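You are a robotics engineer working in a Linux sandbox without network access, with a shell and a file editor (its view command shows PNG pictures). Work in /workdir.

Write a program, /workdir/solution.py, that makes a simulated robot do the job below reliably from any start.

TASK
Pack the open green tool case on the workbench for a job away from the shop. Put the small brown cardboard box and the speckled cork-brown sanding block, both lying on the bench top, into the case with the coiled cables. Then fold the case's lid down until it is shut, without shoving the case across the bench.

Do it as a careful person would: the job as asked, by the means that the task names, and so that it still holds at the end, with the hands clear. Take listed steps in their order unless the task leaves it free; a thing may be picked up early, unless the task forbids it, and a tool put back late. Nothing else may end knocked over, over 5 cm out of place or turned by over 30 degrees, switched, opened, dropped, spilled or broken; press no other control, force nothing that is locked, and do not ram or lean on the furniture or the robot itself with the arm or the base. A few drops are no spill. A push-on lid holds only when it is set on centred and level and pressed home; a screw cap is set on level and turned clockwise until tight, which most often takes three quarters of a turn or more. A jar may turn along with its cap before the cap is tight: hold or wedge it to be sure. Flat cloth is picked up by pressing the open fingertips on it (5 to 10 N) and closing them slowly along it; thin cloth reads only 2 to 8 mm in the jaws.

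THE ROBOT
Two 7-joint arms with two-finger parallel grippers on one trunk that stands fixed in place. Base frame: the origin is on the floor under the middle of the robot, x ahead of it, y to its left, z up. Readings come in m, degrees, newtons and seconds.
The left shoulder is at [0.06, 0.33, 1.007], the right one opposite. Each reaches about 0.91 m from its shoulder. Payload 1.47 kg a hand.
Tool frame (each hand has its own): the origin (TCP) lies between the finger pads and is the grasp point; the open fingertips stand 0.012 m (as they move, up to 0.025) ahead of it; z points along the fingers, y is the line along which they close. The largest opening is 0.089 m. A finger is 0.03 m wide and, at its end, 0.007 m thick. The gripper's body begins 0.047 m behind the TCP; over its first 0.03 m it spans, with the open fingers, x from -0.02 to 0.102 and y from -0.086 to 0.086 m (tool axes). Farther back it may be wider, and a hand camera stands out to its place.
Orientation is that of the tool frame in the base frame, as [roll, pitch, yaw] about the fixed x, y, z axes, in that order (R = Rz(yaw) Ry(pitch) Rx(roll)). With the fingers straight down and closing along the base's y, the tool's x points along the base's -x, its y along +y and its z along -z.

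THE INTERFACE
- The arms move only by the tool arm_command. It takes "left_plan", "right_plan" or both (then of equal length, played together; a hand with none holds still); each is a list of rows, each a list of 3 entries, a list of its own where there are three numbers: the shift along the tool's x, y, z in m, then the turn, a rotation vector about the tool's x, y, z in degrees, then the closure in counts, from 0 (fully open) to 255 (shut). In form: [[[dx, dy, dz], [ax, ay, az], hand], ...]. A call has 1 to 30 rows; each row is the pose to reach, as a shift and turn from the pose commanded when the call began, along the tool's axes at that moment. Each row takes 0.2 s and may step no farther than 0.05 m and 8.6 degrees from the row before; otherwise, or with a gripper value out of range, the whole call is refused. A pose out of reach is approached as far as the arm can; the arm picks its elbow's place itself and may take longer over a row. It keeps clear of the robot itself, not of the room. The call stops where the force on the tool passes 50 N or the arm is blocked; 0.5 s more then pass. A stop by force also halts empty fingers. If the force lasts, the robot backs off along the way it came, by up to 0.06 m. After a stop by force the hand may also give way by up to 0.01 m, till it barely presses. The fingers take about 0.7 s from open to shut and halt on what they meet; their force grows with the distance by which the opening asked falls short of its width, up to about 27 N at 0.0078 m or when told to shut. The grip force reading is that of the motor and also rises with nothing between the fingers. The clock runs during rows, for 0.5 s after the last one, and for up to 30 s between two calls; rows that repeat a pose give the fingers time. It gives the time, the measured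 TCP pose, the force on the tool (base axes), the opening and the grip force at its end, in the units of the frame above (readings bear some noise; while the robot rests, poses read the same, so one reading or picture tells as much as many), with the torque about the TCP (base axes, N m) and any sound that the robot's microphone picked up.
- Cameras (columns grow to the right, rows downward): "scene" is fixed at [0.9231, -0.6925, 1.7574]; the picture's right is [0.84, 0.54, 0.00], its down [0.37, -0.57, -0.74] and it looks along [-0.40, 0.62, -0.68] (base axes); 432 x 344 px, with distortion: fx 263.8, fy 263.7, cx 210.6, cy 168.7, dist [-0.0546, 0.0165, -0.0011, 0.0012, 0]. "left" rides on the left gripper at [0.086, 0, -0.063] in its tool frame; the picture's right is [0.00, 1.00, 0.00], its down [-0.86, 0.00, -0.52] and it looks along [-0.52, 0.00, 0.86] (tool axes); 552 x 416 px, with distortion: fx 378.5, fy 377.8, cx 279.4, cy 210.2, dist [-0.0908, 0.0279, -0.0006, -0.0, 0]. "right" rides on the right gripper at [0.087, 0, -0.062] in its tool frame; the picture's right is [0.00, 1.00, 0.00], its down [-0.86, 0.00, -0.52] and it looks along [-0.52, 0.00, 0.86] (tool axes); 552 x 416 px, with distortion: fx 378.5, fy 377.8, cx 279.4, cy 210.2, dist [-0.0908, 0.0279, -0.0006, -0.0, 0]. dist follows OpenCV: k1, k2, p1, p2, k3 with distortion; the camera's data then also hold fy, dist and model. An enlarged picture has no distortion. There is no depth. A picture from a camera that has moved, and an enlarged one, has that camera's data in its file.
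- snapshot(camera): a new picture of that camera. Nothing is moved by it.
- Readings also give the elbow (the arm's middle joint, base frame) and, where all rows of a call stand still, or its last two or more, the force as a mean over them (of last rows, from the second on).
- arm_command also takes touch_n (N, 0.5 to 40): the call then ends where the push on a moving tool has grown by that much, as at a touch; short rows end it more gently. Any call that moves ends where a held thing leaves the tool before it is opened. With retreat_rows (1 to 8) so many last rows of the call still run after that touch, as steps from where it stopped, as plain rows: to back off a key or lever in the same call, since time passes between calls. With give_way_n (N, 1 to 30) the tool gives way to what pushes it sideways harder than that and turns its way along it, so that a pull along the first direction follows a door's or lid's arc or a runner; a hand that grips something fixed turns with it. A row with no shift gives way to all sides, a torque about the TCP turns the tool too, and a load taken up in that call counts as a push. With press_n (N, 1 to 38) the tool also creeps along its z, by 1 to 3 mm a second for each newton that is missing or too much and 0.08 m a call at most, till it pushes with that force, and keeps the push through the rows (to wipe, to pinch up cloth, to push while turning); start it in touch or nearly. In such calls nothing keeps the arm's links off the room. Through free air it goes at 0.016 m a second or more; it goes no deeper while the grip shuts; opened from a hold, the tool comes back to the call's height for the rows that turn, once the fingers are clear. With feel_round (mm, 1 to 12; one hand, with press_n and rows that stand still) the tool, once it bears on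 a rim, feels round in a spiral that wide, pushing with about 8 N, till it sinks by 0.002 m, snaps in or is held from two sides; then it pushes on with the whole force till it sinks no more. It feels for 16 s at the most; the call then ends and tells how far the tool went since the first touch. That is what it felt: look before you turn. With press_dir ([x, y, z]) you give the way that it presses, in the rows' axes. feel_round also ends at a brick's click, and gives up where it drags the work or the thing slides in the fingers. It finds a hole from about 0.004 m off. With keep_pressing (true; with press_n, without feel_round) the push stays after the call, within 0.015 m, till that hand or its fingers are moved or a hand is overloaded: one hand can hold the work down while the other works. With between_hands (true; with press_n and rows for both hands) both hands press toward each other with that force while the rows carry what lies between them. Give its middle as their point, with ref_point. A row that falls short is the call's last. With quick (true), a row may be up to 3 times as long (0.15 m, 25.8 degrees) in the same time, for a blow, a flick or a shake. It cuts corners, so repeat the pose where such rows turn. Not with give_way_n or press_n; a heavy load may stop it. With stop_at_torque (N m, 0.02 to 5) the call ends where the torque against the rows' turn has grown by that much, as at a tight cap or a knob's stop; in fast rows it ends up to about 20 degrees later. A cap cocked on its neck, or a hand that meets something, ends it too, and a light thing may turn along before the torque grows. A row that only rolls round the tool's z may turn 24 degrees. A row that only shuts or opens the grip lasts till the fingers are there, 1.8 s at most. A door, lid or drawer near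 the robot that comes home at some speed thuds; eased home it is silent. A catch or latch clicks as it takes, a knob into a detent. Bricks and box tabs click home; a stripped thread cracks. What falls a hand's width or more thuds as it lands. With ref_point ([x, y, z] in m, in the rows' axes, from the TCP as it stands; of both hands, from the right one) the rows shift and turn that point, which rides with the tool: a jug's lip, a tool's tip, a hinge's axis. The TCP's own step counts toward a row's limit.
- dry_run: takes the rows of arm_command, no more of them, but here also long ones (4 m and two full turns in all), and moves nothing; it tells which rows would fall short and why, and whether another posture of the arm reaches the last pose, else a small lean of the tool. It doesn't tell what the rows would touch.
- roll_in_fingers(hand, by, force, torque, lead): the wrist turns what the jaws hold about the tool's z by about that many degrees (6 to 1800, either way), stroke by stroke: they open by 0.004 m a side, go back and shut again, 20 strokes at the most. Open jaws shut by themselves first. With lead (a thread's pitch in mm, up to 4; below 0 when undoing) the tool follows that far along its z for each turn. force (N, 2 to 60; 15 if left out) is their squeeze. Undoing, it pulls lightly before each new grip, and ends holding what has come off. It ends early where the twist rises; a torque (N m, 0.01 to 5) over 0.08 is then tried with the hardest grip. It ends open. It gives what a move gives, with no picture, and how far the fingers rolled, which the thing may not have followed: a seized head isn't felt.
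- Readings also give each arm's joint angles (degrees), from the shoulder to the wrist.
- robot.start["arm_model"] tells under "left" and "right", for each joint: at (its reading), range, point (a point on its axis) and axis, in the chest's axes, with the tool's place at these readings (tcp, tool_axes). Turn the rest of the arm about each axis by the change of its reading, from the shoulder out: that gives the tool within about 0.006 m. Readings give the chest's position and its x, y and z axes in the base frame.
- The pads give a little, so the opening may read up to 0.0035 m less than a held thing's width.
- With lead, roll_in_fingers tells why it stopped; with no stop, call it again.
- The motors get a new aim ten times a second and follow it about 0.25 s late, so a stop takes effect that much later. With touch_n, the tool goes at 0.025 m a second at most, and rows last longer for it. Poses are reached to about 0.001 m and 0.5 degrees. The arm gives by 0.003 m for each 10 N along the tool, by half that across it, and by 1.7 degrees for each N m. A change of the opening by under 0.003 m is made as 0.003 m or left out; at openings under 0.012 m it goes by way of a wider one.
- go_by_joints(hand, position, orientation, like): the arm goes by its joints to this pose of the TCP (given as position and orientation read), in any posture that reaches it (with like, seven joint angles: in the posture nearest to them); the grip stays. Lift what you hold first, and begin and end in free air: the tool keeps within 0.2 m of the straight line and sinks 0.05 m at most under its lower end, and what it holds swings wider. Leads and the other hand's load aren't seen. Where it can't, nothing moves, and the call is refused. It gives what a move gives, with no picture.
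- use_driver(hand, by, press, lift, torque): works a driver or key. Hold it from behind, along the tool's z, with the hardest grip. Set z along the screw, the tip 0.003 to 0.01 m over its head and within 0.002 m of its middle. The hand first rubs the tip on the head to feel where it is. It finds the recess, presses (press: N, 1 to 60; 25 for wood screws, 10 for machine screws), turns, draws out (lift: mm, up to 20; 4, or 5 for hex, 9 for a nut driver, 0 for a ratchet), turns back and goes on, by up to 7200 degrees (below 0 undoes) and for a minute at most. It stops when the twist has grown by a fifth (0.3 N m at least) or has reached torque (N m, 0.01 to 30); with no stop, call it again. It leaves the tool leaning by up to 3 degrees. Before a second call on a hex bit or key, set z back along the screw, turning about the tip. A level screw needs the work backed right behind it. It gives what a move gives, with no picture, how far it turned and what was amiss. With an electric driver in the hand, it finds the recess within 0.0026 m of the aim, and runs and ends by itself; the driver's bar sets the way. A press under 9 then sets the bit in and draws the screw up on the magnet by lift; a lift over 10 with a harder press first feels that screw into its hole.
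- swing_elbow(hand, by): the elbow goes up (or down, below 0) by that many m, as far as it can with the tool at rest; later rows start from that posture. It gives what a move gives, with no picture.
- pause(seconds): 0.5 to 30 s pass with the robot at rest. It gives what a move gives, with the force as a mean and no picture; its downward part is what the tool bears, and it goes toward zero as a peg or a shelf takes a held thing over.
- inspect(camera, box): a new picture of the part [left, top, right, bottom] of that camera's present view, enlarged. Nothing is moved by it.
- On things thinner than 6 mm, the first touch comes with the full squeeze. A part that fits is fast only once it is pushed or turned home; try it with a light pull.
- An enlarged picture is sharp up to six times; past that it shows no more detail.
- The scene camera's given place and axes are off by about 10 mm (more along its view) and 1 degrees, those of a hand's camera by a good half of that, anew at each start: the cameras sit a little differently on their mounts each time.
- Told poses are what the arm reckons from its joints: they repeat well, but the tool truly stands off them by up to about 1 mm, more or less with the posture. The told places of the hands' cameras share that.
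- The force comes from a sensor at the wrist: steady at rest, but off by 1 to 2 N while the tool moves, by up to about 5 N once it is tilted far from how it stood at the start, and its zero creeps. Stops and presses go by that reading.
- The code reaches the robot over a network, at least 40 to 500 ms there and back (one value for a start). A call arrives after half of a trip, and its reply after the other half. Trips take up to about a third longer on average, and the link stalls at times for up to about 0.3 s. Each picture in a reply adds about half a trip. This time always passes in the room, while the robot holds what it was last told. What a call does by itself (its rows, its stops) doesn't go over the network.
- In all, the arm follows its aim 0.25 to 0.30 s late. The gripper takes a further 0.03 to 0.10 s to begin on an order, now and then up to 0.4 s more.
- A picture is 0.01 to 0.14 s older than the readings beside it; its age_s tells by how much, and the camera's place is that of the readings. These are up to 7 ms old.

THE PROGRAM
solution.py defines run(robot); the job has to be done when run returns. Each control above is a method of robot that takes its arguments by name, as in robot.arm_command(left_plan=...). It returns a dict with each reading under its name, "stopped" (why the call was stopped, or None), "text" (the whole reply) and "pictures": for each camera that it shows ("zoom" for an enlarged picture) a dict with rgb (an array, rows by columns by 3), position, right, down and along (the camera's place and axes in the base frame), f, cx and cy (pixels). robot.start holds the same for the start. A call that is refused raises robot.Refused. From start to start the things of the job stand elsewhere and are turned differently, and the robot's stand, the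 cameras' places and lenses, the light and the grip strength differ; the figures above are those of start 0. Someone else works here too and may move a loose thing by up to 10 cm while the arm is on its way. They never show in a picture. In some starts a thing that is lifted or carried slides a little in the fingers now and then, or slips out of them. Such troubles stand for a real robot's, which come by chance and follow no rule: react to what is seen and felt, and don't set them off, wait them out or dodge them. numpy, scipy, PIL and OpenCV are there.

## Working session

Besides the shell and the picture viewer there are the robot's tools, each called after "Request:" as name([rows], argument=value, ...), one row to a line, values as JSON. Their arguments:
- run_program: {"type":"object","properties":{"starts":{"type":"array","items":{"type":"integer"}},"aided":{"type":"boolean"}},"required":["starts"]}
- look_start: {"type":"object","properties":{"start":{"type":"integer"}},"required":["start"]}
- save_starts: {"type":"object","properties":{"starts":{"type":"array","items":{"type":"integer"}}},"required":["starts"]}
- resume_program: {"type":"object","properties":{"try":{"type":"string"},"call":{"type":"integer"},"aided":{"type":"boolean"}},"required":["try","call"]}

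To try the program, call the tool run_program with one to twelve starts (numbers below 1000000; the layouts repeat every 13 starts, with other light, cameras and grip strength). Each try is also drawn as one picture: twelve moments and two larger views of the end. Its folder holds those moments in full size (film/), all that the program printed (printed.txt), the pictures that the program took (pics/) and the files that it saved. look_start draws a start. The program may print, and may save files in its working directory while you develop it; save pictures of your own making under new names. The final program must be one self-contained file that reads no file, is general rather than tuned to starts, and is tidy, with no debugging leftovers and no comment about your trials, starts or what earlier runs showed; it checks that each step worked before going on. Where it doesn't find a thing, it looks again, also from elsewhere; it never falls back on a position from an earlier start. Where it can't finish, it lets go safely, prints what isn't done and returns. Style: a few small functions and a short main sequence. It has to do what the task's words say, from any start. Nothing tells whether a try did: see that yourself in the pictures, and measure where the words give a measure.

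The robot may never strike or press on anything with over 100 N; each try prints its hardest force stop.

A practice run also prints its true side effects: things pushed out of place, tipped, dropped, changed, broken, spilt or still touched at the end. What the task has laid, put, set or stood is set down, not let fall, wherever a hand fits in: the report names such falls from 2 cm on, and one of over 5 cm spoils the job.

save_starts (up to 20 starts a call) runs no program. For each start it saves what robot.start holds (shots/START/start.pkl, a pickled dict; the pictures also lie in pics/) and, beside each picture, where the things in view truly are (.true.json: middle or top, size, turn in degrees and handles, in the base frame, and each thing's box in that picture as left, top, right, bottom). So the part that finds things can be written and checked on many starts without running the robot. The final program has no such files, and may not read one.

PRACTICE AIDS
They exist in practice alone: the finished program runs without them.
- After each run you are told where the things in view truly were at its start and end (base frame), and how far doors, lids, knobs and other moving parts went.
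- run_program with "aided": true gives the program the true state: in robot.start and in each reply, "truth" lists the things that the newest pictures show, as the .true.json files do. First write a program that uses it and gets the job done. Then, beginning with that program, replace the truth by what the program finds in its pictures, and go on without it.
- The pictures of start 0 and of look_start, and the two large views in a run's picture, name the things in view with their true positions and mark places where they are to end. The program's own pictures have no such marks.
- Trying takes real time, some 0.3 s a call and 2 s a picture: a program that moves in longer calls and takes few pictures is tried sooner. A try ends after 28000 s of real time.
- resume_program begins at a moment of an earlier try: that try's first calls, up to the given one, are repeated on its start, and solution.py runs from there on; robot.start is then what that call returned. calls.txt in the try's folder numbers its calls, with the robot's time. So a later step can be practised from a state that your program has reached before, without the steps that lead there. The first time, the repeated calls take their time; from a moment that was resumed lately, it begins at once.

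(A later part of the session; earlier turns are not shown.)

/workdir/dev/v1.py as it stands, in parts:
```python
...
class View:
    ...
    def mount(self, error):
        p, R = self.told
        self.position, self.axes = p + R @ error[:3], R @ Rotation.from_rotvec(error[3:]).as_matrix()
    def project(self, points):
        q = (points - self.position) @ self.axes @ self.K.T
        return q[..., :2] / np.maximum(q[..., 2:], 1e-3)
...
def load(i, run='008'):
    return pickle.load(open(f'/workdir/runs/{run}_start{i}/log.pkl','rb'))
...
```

View /workdir/pics/a.png

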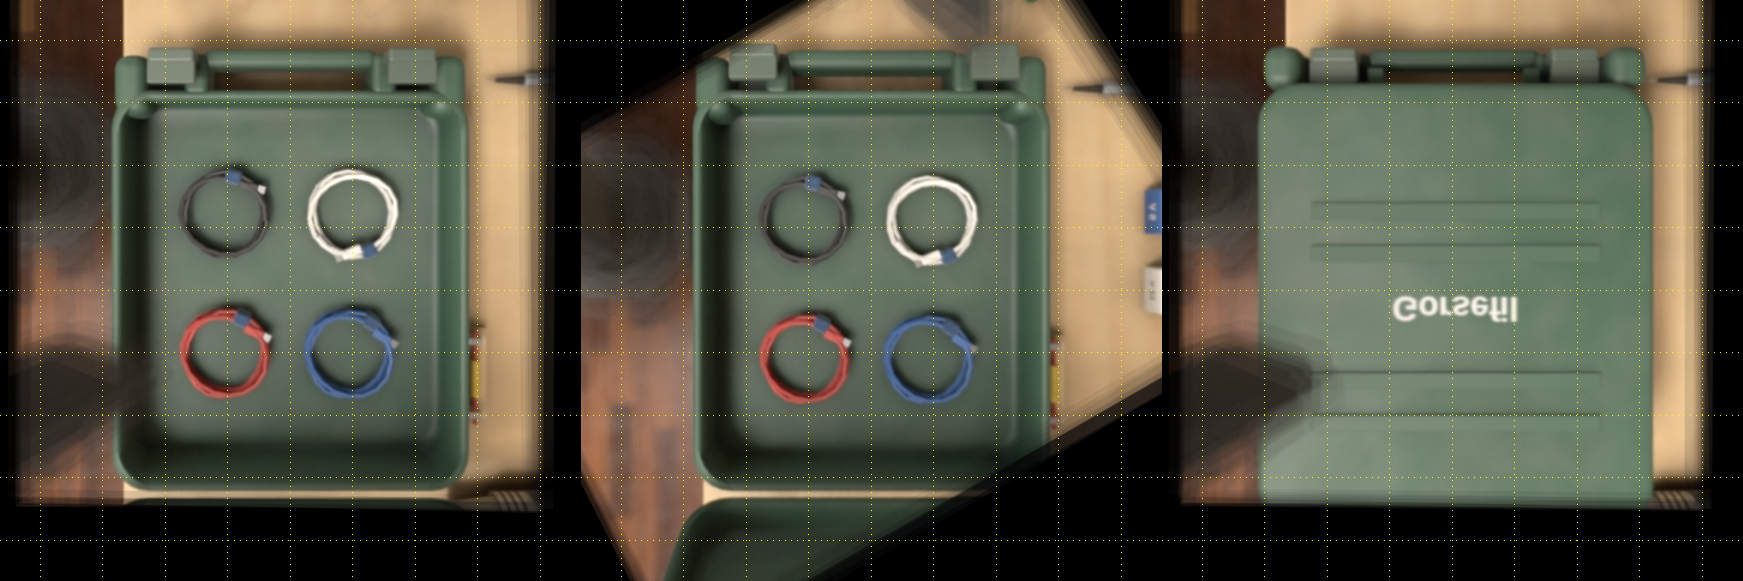

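```bash
cd /workdir && ls && ls dev runs && cat solution.py
```

```text
dev
pics
runs
shots
solution.py
start0
dev:
base.py
cal.pkl
cam.py
kin.py
mont.py
t.py
v1.py

runs:
002_start0
003_start0
004_start0
005_start0
006_start0
007_start0
008_start1
008_start10
008_start11
008_start12
008_start2
008_start3
008_start4
008_start5
008_start6
008_start7
008_start8
008_start9
import pickle
import numpy as np
from scipy.spatial.transform import Rotation

BENCH = 0.86
MAX_OPENING = 0.089
LEAN = 20
SHOULDER = {"left": np.array([0.06, 0.33, 1.007]), "right": np.array([0.06, -0.33, 1.007])}
LOG = []

def turn(axis, degrees):
    return Rotation.from_euler(axis, degrees, degrees=True).as_matrix()

def facing(heading, lean=0):
    return turn("z", heading) @ np.diag([1.0, -1, -1]) @ turn("y", lean)

def stretch(hand, p, R):
    d = p - 0.246 * R[:, 2] - SHOULDER[hand]
    h = d @ R[:, 2]
    return np.hypot(h, np.linalg.norm(d - h * R[:, 2]) - 0.076)

class Arm:
    def __init__(self, robot, hand):
        self.robot, self.hand, self.reply, self.opening = robot, hand, robot.start, MAX_OPENING
    def read(self, name):
        return self.reply[f"{self.hand}_{name}"]
    @property
    def pose(self):
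        return np.array(self.read("position")), turn("xyz", self.read("orientation"))
    def move(self, *poses, step=0.035, **options):
        path = [self.pose]
        for p, R in poses:
            p0, R0 = path[-1]
            spin = Rotation.from_matrix(R0.T @ R).as_rotvec()
            n = int(max(np.linalg.norm(p - p0) / step, np.degrees(np.linalg.norm(spin)) / 7)) + 1
            path += [(p0 + (p - p0) * k / n, R0 @ Rotation.from_rotvec(spin * k / n).as_matrix()) for k in range(1, n + 1)]
        path = path[1:] + path[-1:]
        closure = int(round(255 * (1 - self.opening / MAX_OPENING)))
        for first in range(0, len(path), 30):
            p0, R0 = self.pose
            part = path[first:first + 30]
            rows = [[((p - p0) @ R0).tolist(), Rotation.from_matrix(R0.T @ R).as_rotvec(degrees=True).tolist(), closure] for p, R in part]
            self.reply = self.robot.arm_command(**{f"{self.hand}_plan": rows}, **options)
            err = np.linalg.norm(self.pose[0] - part[-1][0])
            print(self.reply['t'], self.hand, np.round(part[-1][0], 3), 'err %.4f' % err, 'str %.3f' % stretch(self.hand, *part[-1]), str(self.reply['stopped'])[:90], [int(a) for a in self.read('joint angles')], self.read('contact_force'), self.read('width'), self.read('grip_force'), self.reply.get('heard', ''))
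            if self.reply["stopped"] or err > 0.006:
                return False
        return True
    def grip(self, opening):
        self.opening = opening
        self.move(self.pose)
        return self.read("width")
    def look(self, tag):
        r = self.robot.snapshot(camera=self.hand)
        LOG.append(dict(tag=tag, pic=r['pictures'][self.hand], truth=r.get('truth'), pose=self.pose, width=self.read('width')))
        return {t['name']: t for t in r['truth'] if not (t['name']=='small tool case' and 'top' not in t)}

def wrap(a): return (a + 180) % 360 - 180

def pack(arm, name, case, spot, heading):
    arm.move((np.array([0.58, -0.33, 1.22]), facing(0, 33)))
    t = arm.look('survey')[name]
    for k in range(3):
        c = np.array(t['centre'])
        A = np.degrees(np.arctan2(c[1] + 0.33, c[0] - 0.06))
        psi = min((wrap(t['yaw']), wrap(t['yaw'] + 180)), key=lambda a: abs(wrap(a - A)))
        R = facing(psi, LEAN)
        g = np.r_[c[:2], BENCH + t['size'][2] + (0.001 if t['size'][2] < 0.04 else -0.004)]
        arm.move((g + [0, 0, 0.10], R))
        t = arm.look('hover')[name]
        if np.linalg.norm(np.array(t['centre']) - c) > 0.003:
            print('MOVED', c, t); continue
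        arm.move((g + [0, 0, 0.035], R))
        t = arm.look('low')[name]
        if np.linalg.norm(np.array(t['centre']) - c) < 0.003: break
        print('MOVED low', c, t)
        arm.move((g + [0, 0, 0.10], R))
    arm.move((g, R), touch_n=5)
    arm.grip(t['size'][1] - 0.015)
    up = 0.10
    ok = arm.move((g + [0, 0, up], R), step=0.02)
    print(arm.look('held').get(name))
    s = np.r_[case[:2] + spot, g[2]]
    Rs = facing(heading, LEAN)
    ok = ok and arm.move((s + [0, 0, up], Rs), step=0.025)
    print(arm.look('held').get(name))
    if not ok:
        print(arm.reply['text']); arm.grip(MAX_OPENING); arm.move((arm.pose[0] + [0, 0, 0.08], arm.pose[1])); print(arm.look('lost').get(name)); return
    arm.move((s + [0, 0, 0.04], Rs), step=0.02)
    arm.move((s + [0, 0, 0.004], Rs), touch_n=3, step=0.004)
    print(arm.look('down').get(name))
    arm.grip(t['size'][1] + 0.018)
    arm.move((arm.pose[0] - 0.08 * Rs[:, 2], Rs), step=0.02)
    arm.grip(MAX_OPENING)
    print(arm.look('placed').get(name))

def run(robot):
    try: job(robot)
    finally: pickle.dump(LOG, open('log.pkl', 'wb'))

def job(robot):
    left, right = Arm(robot, "left"), Arm(robot, "right")
    LOG.append(dict(tag='start', pic=robot.start['pictures']['right'], truth=robot.start['truth'], pose=right.pose, width=0.089))
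    case = np.array([t for t in robot.start['truth'] if 'top' in t][0]['top'])
    left.move((np.array([0.33, 0.45, 1.28]), facing(-90)))
    for p, h, l in [((0.54, -0.12, 1.15), 160, 25), ((0.60, -0.12, 1.17), 95, 25), ((0.64, -0.25, 1.20), 25, 25), ((0.62, -0.40, 1.2), -30, 10)]:
        right.move((np.array(p), turn('y', -l) @ facing(h, 31)))
        right.look('cal')
    def case_views(tag):
        for d, h, l in [((-0.06, -0.11, 1.19), 0, 32), ((-0.05, -0.08, 1.17), 60, 35)]:
            right.move((np.r_[case[:2], 0] + d, facing(h, l)))
            right.look(tag)
    case_views('case')
    pack(right, 'cardboard box', case, (-0.055, 0.06), 45)
    pack(right, 'sanding block', case, (0, -0.06), 0)
    case_views('packed')
    right.move((np.array([0.45, -0.42, 1.2]), facing(0, 25)))
    piv = case + [0, 0.16, 0.046]
    def knob(th, n=0.044):
        R = turn('x', -th)
        return piv + R @ [-0.1275, -0.339, n], R @ facing(-90)
    left.opening = 0.06
    left.move((np.array([0.36, piv[1] + 0.23, 1.25]), knob(105)[1]), knob(105, 0.11))
    left.look('knob')
    left.move(knob(105, 0.07))
    left.move(knob(105), touch_n=4)
    left.grip(0.02)
    left.move(*[knob(th) for th in np.linspace(102, 4, 34)])
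    left.move(knob(-0.8), touch_n=4, step=0.003)
    left.grip(0.045)
    left.move((left.pose[0] + [-0.0, 0, 0.04], left.pose[1]), (np.array([0.35, 0.3, 1.2]), facing(-90)))
    case_views('shut')
```

```bash
cd /workdir && cat dev/v1.py && cat dev/t.py && cat dev/mont.py && cat dev/kin.py
```

```text
import pickle, itertools, time, numpy as np, cv2
from scipy.spatial.transform import Rotation
from scipy.optimize import least_squares
np.set_printoptions(precision=4,suppress=True,linewidth=160)
class View:
    def __init__(self, picture):
        self.K = np.array([[picture["f"], 0, picture["cx"]], [0, picture.get("fy", picture["f"]), picture["cy"]], [0, 0, 1]])
        self.rgb = cv2.undistort(np.ascontiguousarray(picture["rgb"]), self.K, np.array(picture.get("dist", np.zeros(5)), float))
        self.told = np.array(picture["position"]), np.column_stack([picture[k] for k in ("right", "down", "along")])
        self.mount(np.zeros(6))
    def mount(self, error):
        p, R = self.told
        self.position, self.axes = p + R @ error[:3], R @ Rotation.from_rotvec(error[3:]).as_matrix()
    def project(self, points):
        q = (points - self.position) @ self.axes @ self.K.T
        return q[..., :2] / np.maximum(q[..., 2:], 1e-3)
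    def rays(self, pixels):
        r = np.c_[pixels, np.ones(len(pixels))] @ np.linalg.inv(self.K).T @ self.axes.T
        return r / np.linalg.norm(r, axis=1, keepdims=True)
def calibrate(views, verbose=False):
    sift = cv2.SIFT_create(contrastThreshold=0.015, enable_precise_upscale=True)
    feats = [sift.detectAndCompute(cv2.cvtColor(v.rgb, cv2.COLOR_RGB2GRAY), None) for v in views]
    pairs = []
    for (a, (ka, da)), (b, (kb, db)) in itertools.combinations(zip(views, feats), 2):
        good = [m for m, n in cv2.BFMatcher().knnMatch(da, db, k=2) if m.distance < 0.7 * n.distance]
        if len(good) > 5:
            pairs.append((a, b, np.array([ka[m.queryIdx].pt for m in good]), np.array([kb[m.trainIdx].pt for m in good])))
    def misses(error):
        for v in views: v.mount(error)
        out = []
        for a, b, pa, pb in pairs:
            base, ra, rb = b.position - a.position, a.rays(pa), b.rays(pb)
            na, nb = np.cross(base, ra), np.cross(base, rb)
            out.append(np.sum(na * rb, 1) / np.sqrt(np.sum(na * na + nb * nb, 1)) * a.K[0, 0])
        return np.concatenate(out + [error / np.repeat([0.02, 0.04], 3)])
    e = np.zeros(6)
    for scale in (5, 1.5, 0.5):
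        r = least_squares(misses, e, loss="cauchy", f_scale=scale, x_scale=0.01); e = r.x
    m = misses(e)
    if verbose: print(len(m), (abs(m)<1).sum(), 'med %.2f'%np.median(abs(m)), end=' ')
    return e
def load(i, run='008'):
    return pickle.load(open(f'/workdir/runs/{run}_start{i}/log.pkl','rb'))
if __name__=='__main__':
    out={}
    for i in range(1,13):
        L=load(i); t=time.time()
        V=[View(e['pic']) for e in L[:8]]
        e=calibrate(V,True); print(i,e[:3]*1000,np.degrees(e[3:]).round(2),'%.1fs'%(time.time()-t), 'f',L[0]['pic']['f'])
        e2=calibrate(V[:5],True); print(i,e2[:3]*1000,np.degrees(e2[3:]).round(2))
        out[i]=e
    pickle.dump(out,open('/workdir/dev/cal.pkl','wb'))
from v1 import *
from PIL import Image
cal=pickle.load(open('cal.pkl','rb'))
def plan(v,c,yaw,z,n,cell):
    a=np.radians(yaw); ex=np.array([np.cos(a),np.sin(a),0])*cell; ey=np.array([-np.sin(a),np.cos(a),0])*cell
    o=np.r_[c[:2],z]-(ex+ey)*(n//2)
    H=v.K@v.axes.T@np.c_[ex,ey,o-v.position]
    return cv2.warpPerspective(v.rgb,H,(n,n),flags=cv2.WARP_INVERSE_MAP|cv2.INTER_LINEAR)
out=[]
for k in (5,6,-2):
    acc=[]
    for i in range(1,13):
        L=load(i); c=np.array([t for t in L[0]['truth'] if 'top' in t][0]['top'])
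        v=View(L[k]['pic']); v.mount(cal[i]); acc.append(plan(v,c,0,0.91,581,0.0008))
    print(v.position-c)
    m=(np.clip(np.mean(acc,0)/255*1.25,0,1)**0.8*255).astype(np.uint8)
    for d in np.arange(-0.2,0.21,0.05):
        j=int(round(290+d/0.0008)); m[j,::6]=(255,255,0); m[::6,j]=(255,255,0)
    out.append(m)
Image.fromarray(np.hstack(out)).save('/workdir/pics/a.png')
import sys,glob
from PIL import Image, ImageDraw
def mont(fs,out,cols=3,scale=1.0):
    ims=[Image.open(f).convert('RGB') for f in fs]
    w=max(i.size[0] for i in ims);h=max(i.size[1] for i in ims)
    M=Image.new('RGB',(w*cols,h*((len(ims)+cols-1)//cols)))
    for i,im in enumerate(ims):
        ImageDraw.Draw(im).text((3,3),fs[i].replace('runs/','').replace('/pics',''),fill=(255,255,0))
        M.paste(im,((i%cols)*w,(i//cols)*h))
    if scale!=1: M=M.resize((int(M.size[0]*scale),int(M.size[1]*scale)),Image.LANCZOS)
    M.save(out)
if __name__=='__main__':
    mont(sys.argv[4:],sys.argv[1],int(sys.argv[2]),float(sys.argv[3]))
import numpy as np, pickle
from scipy.spatial.transform import Rotation as Rot
from scipy.optimize import least_squares
S=pickle.load(open('/workdir/shots/0/start.pkl','rb'))
DOWN = np.diag([-1.,1,-1])
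def rz(a): return Rot.from_euler('z',a,degrees=True).as_matrix()
def rx(a): return Rot.from_euler('x',a,degrees=True).as_matrix()
def ry(a): return Rot.from_euler('y',a,degrees=True).as_matrix()
def fk(hand,q,pts=False):
    m=S['arm_model'][hand]
    R=np.eye(3); t=np.zeros(3); P=[]
    for i in range(7):
        a=np.array(m['axis'][i]); a/=np.linalg.norm(a); p=np.array(m['point'][i])
        P.append(R@p+t+[0,0,1.007])
        Ri=Rot.from_rotvec(a*np.radians(q[i]-m['at'][i])).as_matrix()
        t=t+R@(p-Ri@p); R=R@Ri
    pos=R@np.array(m['tcp'])+t+[0,0,1.007]; Rt=R@np.array(m['tool_axes']).T
    return (pos,Rt,P) if pts else (pos,Rt)
def ik(hand,p,R,q0,w=1e-4):
    m=S['arm_model'][hand]; lo,hi=np.array(m['range']).T
    q0=np.clip(q0,lo+1,hi-1)
    def f(q):
        a,b=fk(hand,q)
        return np.r_[a-p,0.2*Rot.from_matrix(b.T@R).as_rotvec(),w*np.radians(q-q0)]
    r=least_squares(f,q0,bounds=(lo,hi),x_scale=50)
    return r.x,np.linalg.norm(r.fun[:6])
if __name__=='__main__':
    np.set_printoptions(precision=3,suppress=True)
    print(fk('right',[116.2, -15.0, -100.1, 62.1, -16.2, 114.4, -171.1]))
    for h in ('left','right'):
        p,R,P=fk(h,np.zeros(7),True); print(p,R,np.array(P))
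    for q4 in range(120,182,6):
        p,R,P=fk('right',[0,0,0,q4,0,0,0],True); print(q4,np.linalg.norm(P[4]-P[0]))
    for q4 in range(-3,60,6):
        p,R,P=fk('right',[0,0,0,q4,0,0,0],True); print(q4,np.linalg.norm(P[4]-P[0]))
```

```bash
cd /workdir/dev && cat > show.py <<'E'
import sys
from v1 import *
from PIL import Image, ImageDraw
def show(L, idx, out='/workdir/pics/a.png', cols=3):
    ims=[Image.fromarray(L[k]['pic']['rgb']) for k in idx]
    M=Image.new('RGB',(552*cols,416*((len(ims)+cols-1)//cols)))
    for i,im in enumerate(ims):
        ImageDraw.Draw(im).text((3,3),f"{idx[i]} {L[idx[i]]['tag']}",fill=(255,255,0))
        M.paste(im,((i%cols)*552,(i//cols)*416))
    M.save(out)
if __name__=='__main__':
    L=load(int(sys.argv[1])); print([(k,e['tag']) for k,e in enumerate(L)]); print(L[7]['truth'])
    show(L,[int(a) for a in sys.argv[2:]])
E
python show.py 5 0 1 2 3 4 5 6 7 8 9 12 13
```

```text
[(0, 'start'), (1, 'cal'), (2, 'cal'), (3, 'cal'), (4, 'cal'), (5, 'case'), (6, 'case'), (7, 'survey'), (8, 'hover'), (9, 'low'), (10, 'held'), (11, 'held'), (12, 'down'), (13, 'placed'), (14, 'survey'), (15, 'hover'), (16, 'low'), (17, 'held'), (18, 'held'), (19, 'down'), (20, 'placed'), (21, 'packed'), (22, 'packed'), (23, 'knob'), (24, 'shut'), (25, 'shut')]
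[{'name': 'cardboard box', 'centre': [0.614, -0.393, 0.882], 'size': [0.07, 0.06, 0.045], 'yaw': 127.0, 'tilt': 0, 'foot_top_z': [0.86, 0.905]}, {'name': 'small tool case', 'top': [0.59, 0.085, 0.868], 'size': [0.245, 0.28], 'yaw': 0.0}, {'name': 'sanding block', 'centre': [0.66, -0.208, 0.875], 'size': [0.11, 0.062, 0.03], 'yaw': 59.0, 'tilt': 0, 'foot_top_z': [0.86, 0.89]}, {'name': 'small tool case lid', 'centre': [0.59, 0.316, 1.071], 'handles': [[0.59, 0.352, 1.217]], 'moves': 'turns', 'axis': [-1.0, 0.0, 0.0], 'pivot': [0.59, 0.245, 0.914], 'now': 105.0, 'shut_open': [0.0, 105.0]}, {'name': 'rechargeable battery', 'centre': [0.739, -0.263, 0.884], 'size': [0.014, 0.014, 0.049], 'yaw': -90.0, 'tilt': 0, 'foot_top_z': [0.86, 0.909]}, {'name': 'rechargeable battery', 'centre': [0.738, -0.233, 0.884], 'size': [0.014, 0.014, 0.049], 'yaw': -90.0, 'tilt': 0, 'foot_top_z': [0.86, 0.909]}, {'name': 'rechargeable battery', 'centre': [0.74, -0.205, 0.884], 'size': [0.014, 0.014, 0.049], 'yaw': -90.0, 'tilt': 0, 'foot_top_z': [0.86, 0.909]}, {'name': 'small tool case left latch', 'centre': [0.498, -0.095, 0.905], 'handles': [[0.498, -0.105, 0.905]], 'moves': 'slides', 'axis': [-1.0, 0.0, 0.0], 'now': 0.023, 'shut_open': [0.0, 0.023]}, {'name': 'rechargeable battery', 'centre': [0.739, -0.177, 0.884], 'size': [0.014, 0.014, 0.049], 'yaw': -90.0, 'tilt': 0, 'foot_top_z': [0.86, 0.909]}, {'name': 'small tool case right latch', 'centre': [0.681, -0.095, 0.905], 'handles': [[0.681, -0.105, 0.905]], 'moves': 'slides', 'axis': [1.0, 0.0, 0.0], 'now': 0.023, 'shut_open': [0.0, 0.023]}, {'name': 'battery charger drain key', 'centre': [0.812, -0.415, 0.887], 'handles': [[0.812, -0.415, 0.889]], 'moves': 'slides', 'axis': [0.0, 0.0, -1.0], 'now': -0.0, 'shut_open': [0.0, 0.003]}, {'name':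 'battery tester test key', 'centre': [0.833, -0.24, 0.885], 'handles': [[0.833, -0.24, 0.887]], 'moves': 'slides', 'axis': [0.0, 0.0, -1.0], 'now': -0.0, 'shut_open': [0.0, 0.003]}, {'name': 'battery charger', 'centre': [0.84, -0.38, 0.886], 'size': [0.11, 0.1, 0.052], 'yaw': -90.0, 'tilt': 0, 'foot_top_z': [0.86, 0.912]}]
```

View /workdir/pics/a.png

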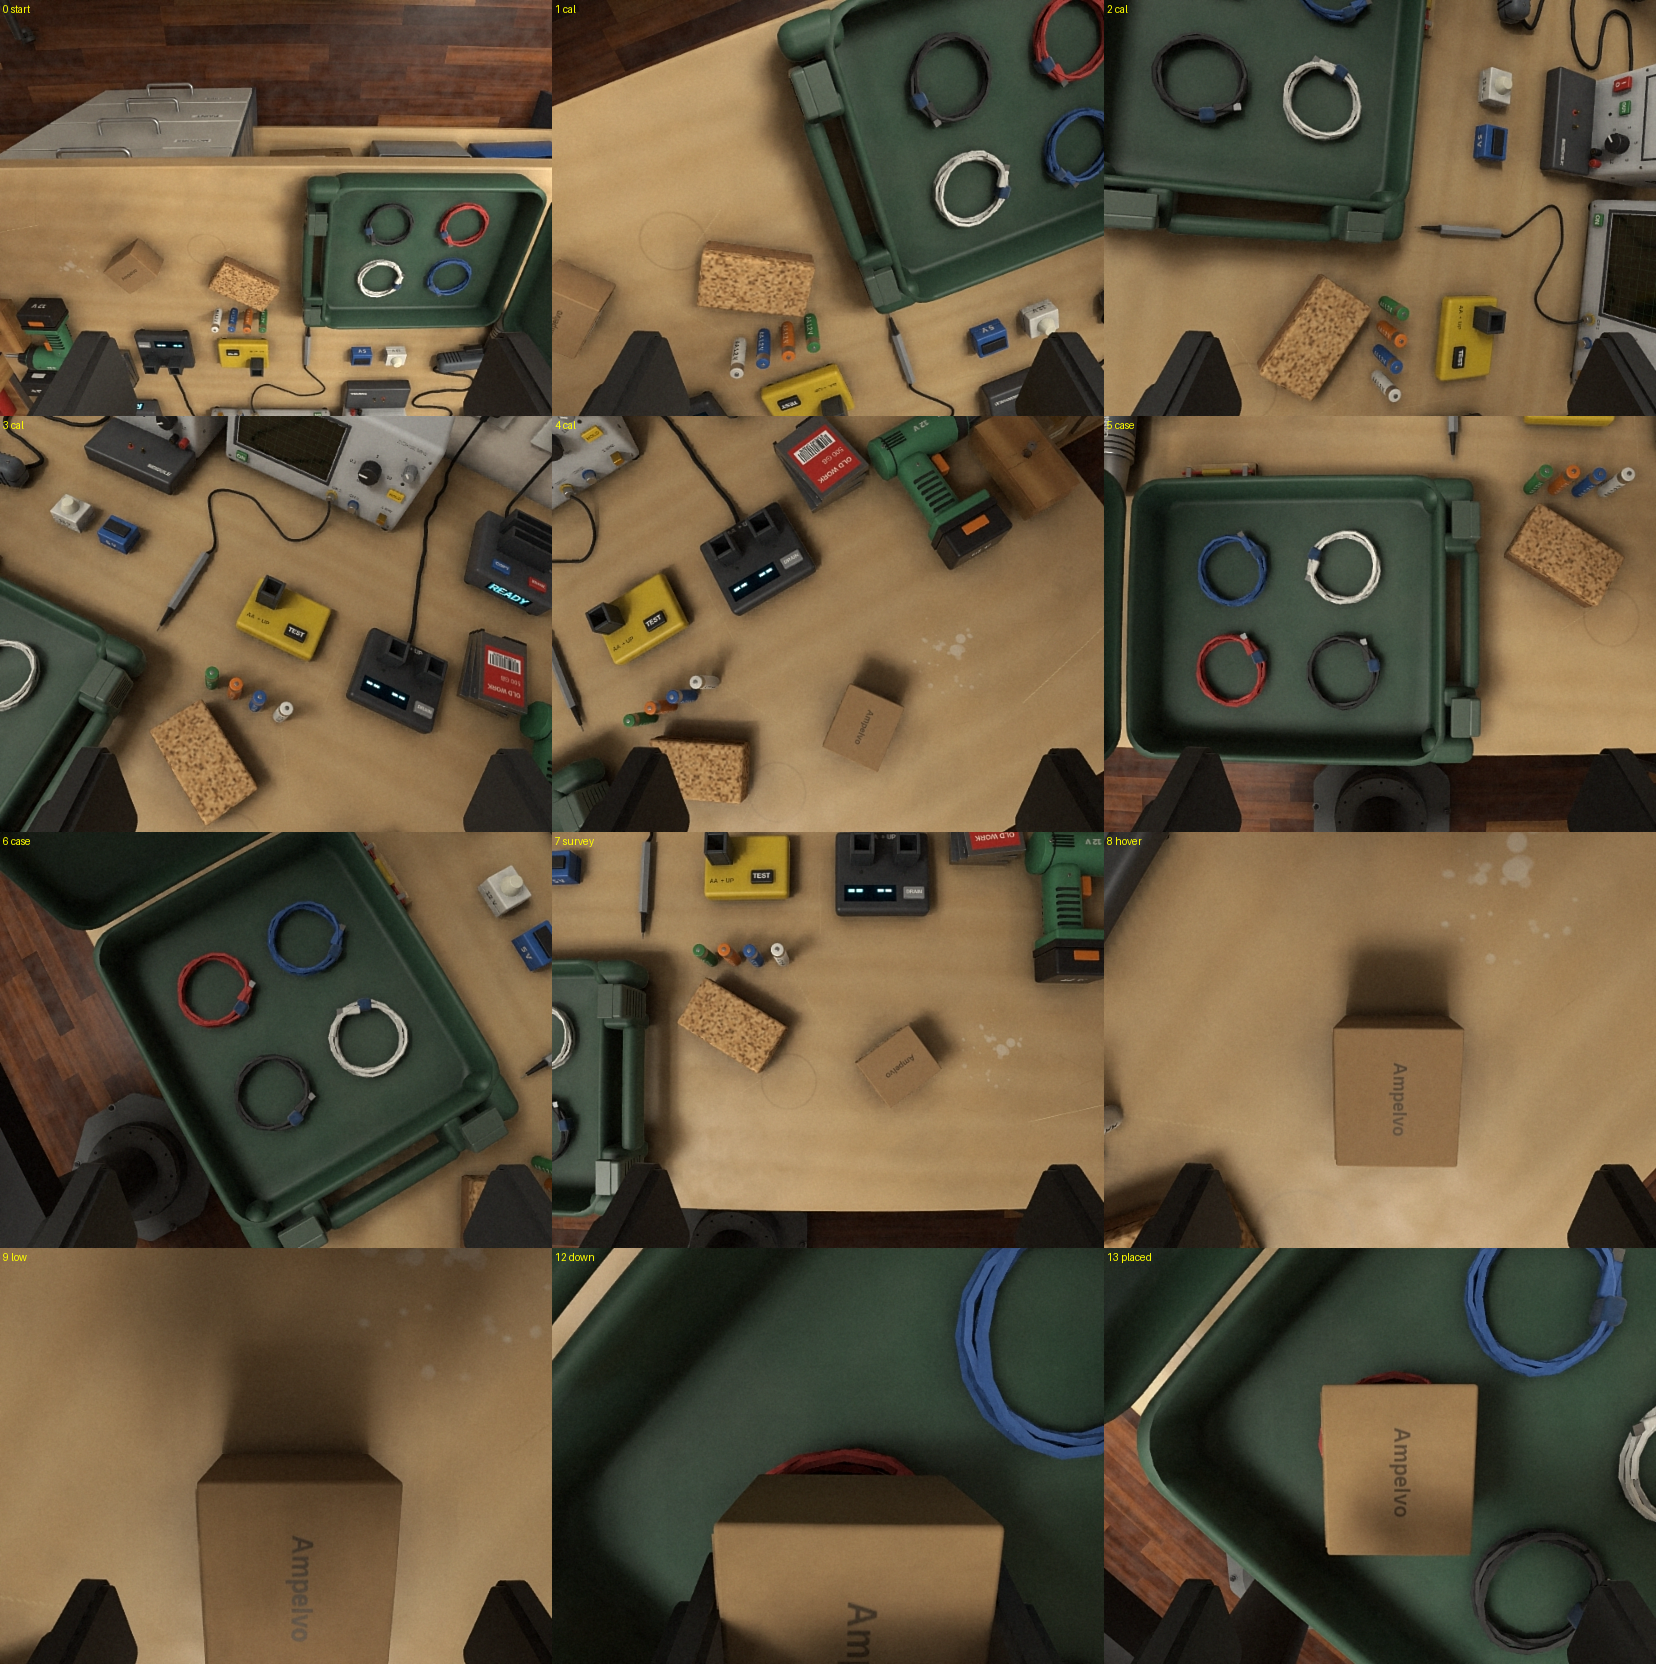

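```bash
cd /workdir/dev && cat > v2.py <<'E'
from v1 import *
import v1
cal=pickle.load(open('/workdir/dev/cal.pkl','rb'))
def turn(axis, degrees): return Rotation.from_euler(axis, degrees, degrees=True).as_matrix()
def wrap(a,p=360): return (a+p/2)%p-p/2
class View(v1.View):
    def __init__(self,picture):
        super().__init__(picture)
        self.log=np.log(self.rgb.astype(np.float32)+8)
    def layers(self, z, cell):
        """brightness, redness, yellowness, speckle, seen"""
        px=self.K[0,0]/abs(self.position[2]-z)   # pixels a metre
        blur=lambda im,m: cv2.GaussianBlur(im,(0,0),max(m*px,0.6))
        r,g,b=cv2.split(blur(self.log,0.45*cell))
        speck=np.minimum(abs(blur(self.log[...,1],0.0006)-blur(self.log[...,1],0.003)),0.05)
        return np.dstack([g,r-g,g-b,blur(speck,cell)])
    def plan(self,image,centre,heading,n,cell):
        ex,ey=turn('z',heading)[:,:2].T*cell
        H=self.K@self.axes.T@np.c_[ex,ey,centre-(ex+ey)*n-self.position]
        return cv2.warpPerspective(image,H,(2*n+1,2*n+1),flags=cv2.WARP_INVERSE_MAP|cv2.INTER_LINEAR,borderMode=cv2.BORDER_REPLICATE)
def rect_edges(l,w):
    return [(s*l/2,t*w/4,0,w/2) for s in(-1,1) for t in(-1,1)]+[(t*l/4,s*w/2,1,l/2) for s in(-1,1) for t in(-1,1)]
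W=np.array([1,3,2,0],np.float32)
def scan(view,edges,centre,headings,reach,cell,weights=W,g0=0.1,gate=None,maps=False):
    im=view.layers(centre[2],cell)
    m=int(reach/cell); pad=int(max(max(abs(e[0]),abs(e[1]))+e[3]/2 for e in edges)/cell)+3; n=m+pad
    seen=np.pad(np.ones((im.shape[0]-6,im.shape[1]-6),np.float32),3)
    best=(-1,); out=[]
    for h in headings:
        P=view.plan(im,centre,h,n,cell); S=view.plan(seen,centre,h,n,cell)
        cache={}; total=0
        for x,y,ax,length in edges:
            if (ax,length) not in cache:
                k=int(length/cell*0.45)*2+1; box=(k,1) if ax else (1,k)
                G=cv2.blur(cv2.Sobel(P,-1,1-ax,ax,ksize=1),box)*weights
                g=np.sqrt(np.einsum('ijk,ijk->ij',G,G)); s=cv2.blur(S,box)
                cache[ax,length]=np.where(s>0.7,np.log((g+0.005)/(g+g0)),np.log(0.25)).astype(np.float32)
            total=total+cv2.getRectSubPix(cache[ax,length],(2*m+1,2*m+1),(n+x/cell,n+y/cell))
        score=np.exp(total/len(edges))
        if gate is not None:
            l,w,fn=gate
            inner=cv2.blur(P*S[...,None],(int(l/cell*0.4)*2+1,int(w/cell*0.4)*2+1))/(cv2.blur(S,(int(l/cell*0.4)*2+1,int(w/cell*0.4)*2+1))[...,None]+1e-6)
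            inner=inner[pad:-pad,pad:-pad]
            score=score*fn(inner)
        j,i=np.unravel_index(score.argmax(),score.shape)
        pos=centre+turn('z',h)@[(i-m)*cell,(j-m)*cell,0]
        if score[j,i]>best[0]: best=(score[j,i],pos,h,inner[j,i] if gate else None)
        if maps: out.append((h,score))
    return (best,out,m) if maps else best
ITEM={'cardboard box':(0.07,0.06,0.045),'sanding block':(0.11,0.062,0.03)}
def brown(c): return (c[...,1]>0.14)&(c[...,1]<0.42)&(c[...,2]>0.17)&(c[...,2]<0.65)
GATE={'cardboard box':lambda c:brown(c)*(c[...,3]<0.024),'sanding block':lambda c:brown(c)*(c[...,3]>0.024)}
if __name__=='__main__':
    import sys
    for i in range(1,13):
        L=load(i)
        for k,e in enumerate(L):
            if e['tag'] not in sys.argv[1:]: continue
            v=View(e['pic']); v.mount(cal[i])
            for name,(l,w,h) in ITEM.items():
                T=[t for t in e['truth'] if t['name']==name]
                if not T or T[0]['centre'][1]>-0.1: continue
                T=T[0]; c=np.array(T['centre']); t0=time.time()
                uv=v.project(np.r_[c[:2],0.86+h])
                if not(60<uv[0]<490 and 50<uv[1]<400): continue
                ctr=np.array([0.62,-0.3,0.86+h])
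                b,out,m=scan(v,rect_edges(l,w),ctr,range(0,180,5),0.3,0.003,gate=(l,w,GATE[name]),maps=True)
                f=scan(v,rect_edges(l,w),b[1],b[2]+np.arange(-5,6),0.008,0.001,gate=(l,w,GATE[name]))
                false=0
                for hh,s in out:
                    d=turn('z',hh).T@(c-ctr)/0.003+m; jj,ii=np.mgrid[:2*m+1,:2*m+1]
                    false=max(false,s[np.hypot(ii-d[0],jj-d[1])>12].max())
                print(i,k,e['tag'],name[-5:],'%.2f %.2f false %.2f'%(b[0],f[0],false),((f[1]-c)[:2]*1000).round(1),'%.0f'%wrap(f[2]-T['yaw'],180),f[3].round(3),'%.1fs'%(time.time()-t0))
E
python v2.py survey
```

```text
1 7 survey d box 0.77 0.72 false 0.66 [-0.1  0.3] 0 [4.774 0.286 0.386 0.014] 0.2s
1 7 survey block 0.77 0.73 false 0.66 [1.2 1.6] 0 [4.826 0.319 0.453 0.039] 0.3s
1 13 survey d box 0.77 0.73 false 0.68 [1.  0.4] 0 [4.784 0.286 0.386 0.014] 0.2s
1 13 survey block 0.77 0.73 false 0.68 [1.7 2.4] 0 [4.837 0.32  0.451 0.039] 0.2s
2 7 survey d box 0.77 0.70 false 0.71 [ 1.2 -1.4] 0 [4.957 0.267 0.415 0.012] 0.2s
2 7 survey block 0.76 0.70 false 0.68 [ 0.2 -2. ] 0 [5.064 0.299 0.461 0.035] 0.3s
2 17 survey block 0.76 0.70 false 0.67 [-0.2 -1.1] 0 [5.14  0.299 0.46  0.035] 0.2s
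3 7 survey d box 0.77 0.71 false 0.71 [0.6 0.4] -1 [4.855 0.25  0.374 0.012] 0.2s
3 7 survey block 0.77 0.71 false 0.66 [-1.  1.] 0 [4.952 0.283 0.443 0.038] 0.2s
3 16 survey block 0.76 0.72 false 0.66 [-2.  1.] 0 [4.949 0.284 0.443 0.038] 0.3s
4 7 survey d box 0.80 0.75 false 0.76 [-0.3  0.2] 0 [4.908 0.261 0.39  0.01 ] 0.2s
4 7 survey block 0.76 0.71 false 0.73 [0.  2.8] 0 [4.951 0.299 0.46  0.038] 0.3s
4 14 survey block 0.76 0.72 false 0.72 [0.  2.8] 0 [4.894 0.299 0.462 0.038] 0.3s
5 7 survey d box 0.69 0.57 false 0.69 [154.2 182.4] 51 [4.744 0.209 0.349 0.015] 0.2s
5 7 survey block 0.80 0.72 false 0.71 [-0.9 -0.3] -1 [4.874 0.274 0.436 0.038] 0.2s
5 14 survey block 0.80 0.71 false 0.71 [-0.4  0.6] -1 [4.846 0.275 0.438 0.038] 0.3s
6 7 survey d box 0.72 0.65 false 0.72 [ 0.5 -0.3] -1 [4.745 0.287 0.379 0.013] 0.2s
6 7 survey block 0.77 0.74 false 0.65 [-2.4  0. ] 1 [4.833 0.318 0.444 0.039] 0.2s
6 14 survey block 0.76 0.75 false 0.65 [-2.4  0. ] 1 [4.845 0.318 0.444 0.039] 0.2s
7 7 survey d box 0.70 0.57 false 0.70 [126.8 181.4] 19 [4.657 0.202 0.263 0.019] 0.2s
7 7 survey block 0.84 0.79 false 0.73 [-0.6  1. ] 1 [4.818 0.261 0.323 0.038] 0.2s
7 16 survey block 0.83 0.79 false 0.73 [-0.6  1. ] 1 [4.807 0.261 0.323 0.038] 0.2s
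8 7 survey d box 0.70 0.69 false 0.69 [-0. -1.] 0 [4.876 0.241 0.339 0.014] 0.2s
8 7 survey block 0.77 0.69 false 0.71 [-1.3  1.2] 0 [4.961 0.278 0.392 0.037] 0.3s
8 14 survey block 0.77 0.69 false 0.71 [-1.8  2.1] 0 [4.979 0.277 0.392 0.037] 0.2s
9 7 survey d box 0.70 0.57 false 0.70 [ 83.7 176.2] 17 [4.618 0.259 0.359 0.021] 0.2s
9 7 survey block 0.78 0.67 false 0.72 [ -9.2 -25.2] -79 [4.49  0.274 0.349 0.039] 0.2s
9 14 survey block 0.81 0.69 false 0.73 [-10.  -28.3] -81 [4.442 0.27  0.347 0.04 ] 0.3s
10 7 survey d box 0.72 0.62 false 0.71 [0.  0.9] 1 [4.656 0.257 0.339 0.011] 0.2s
10 7 survey block 0.80 0.69 false 0.70 [ 0.6 -0.6] 0 [4.806 0.275 0.39  0.031] 0.2s
10 14 survey block 0.80 0.69 false 0.70 [ 0.6 -0.6] 0 [4.836 0.275 0.39  0.031] 0.2s
11 7 survey d box 0.77 0.68 false 0.74 [0.4 2.4] 0 [4.636 0.291 0.433 0.01 ] 0.2s
11 7 survey block 0.75 0.58 false 0.75 [ 130.1 -157.6] 82 [3.632 0.212 0.308 0.036] 0.3s
11 14 survey block 0.76 0.58 false 0.76 [ 131.1 -157.5] 85 [3.727 0.2   0.308 0.036] 0.3s
12 7 survey d box 0.72 0.69 false 0.71 [1.1 0.7] 0 [4.79  0.284 0.409 0.011] 0.2s
12 7 survey block 0.76 0.68 false 0.65 [0.7 1.2] 0 [4.954 0.309 0.473 0.035] 0.3s
12 14 survey block 0.76 0.68 false 0.68 [1.3 0.3] 0 [4.881 0.31  0.474 0.035] 0.3s
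```

```bash
cd /workdir/dev && cat > t2.py <<'E'
from v2 import *
from PIL import Image
rows=[]
for i in (5,7,9,11):
    L=load(i); e=L[7]; v=View(e['pic']); v.mount(cal[i])
    ctr=np.array([0.62,-0.3,0.9]); n=130; cell=0.002
    P=v.plan(v.layers(0.9,cell),ctr,0,n,cell); rgb=v.plan(v.rgb,ctr,0,n,cell)
    med=np.median(P[60:200,60:200].reshape(-1,4),0); print(med)
    g=lambda a,lo,hi: np.repeat((np.clip((a-lo)/(hi-lo),0,1)*255).astype(np.uint8)[...,None],3,2)
    rows.append(np.hstack([rgb,g(P[...,0],med[0]-.7,med[0]+.3),g(P[...,1],med[1]-.05,med[1]+.1),g(P[...,2],med[2]-.1,med[2]+.15),g(P[...,3],0,0.05)]))
im=Image.fromarray(np.vstack(rows)); im.resize((int(im.size[0]*1.3),int(im.size[1]*1.3)),Image.LANCZOS).save('/workdir/pics/a.png')
E
python t2.py
```

```text
[4.9381 0.1968 0.3448 0.0076]
[4.8782 0.1816 0.2306 0.0093]
[4.8815 0.2336 0.3222 0.0101]
[4.8177 0.2405 0.407  0.005 ]
```

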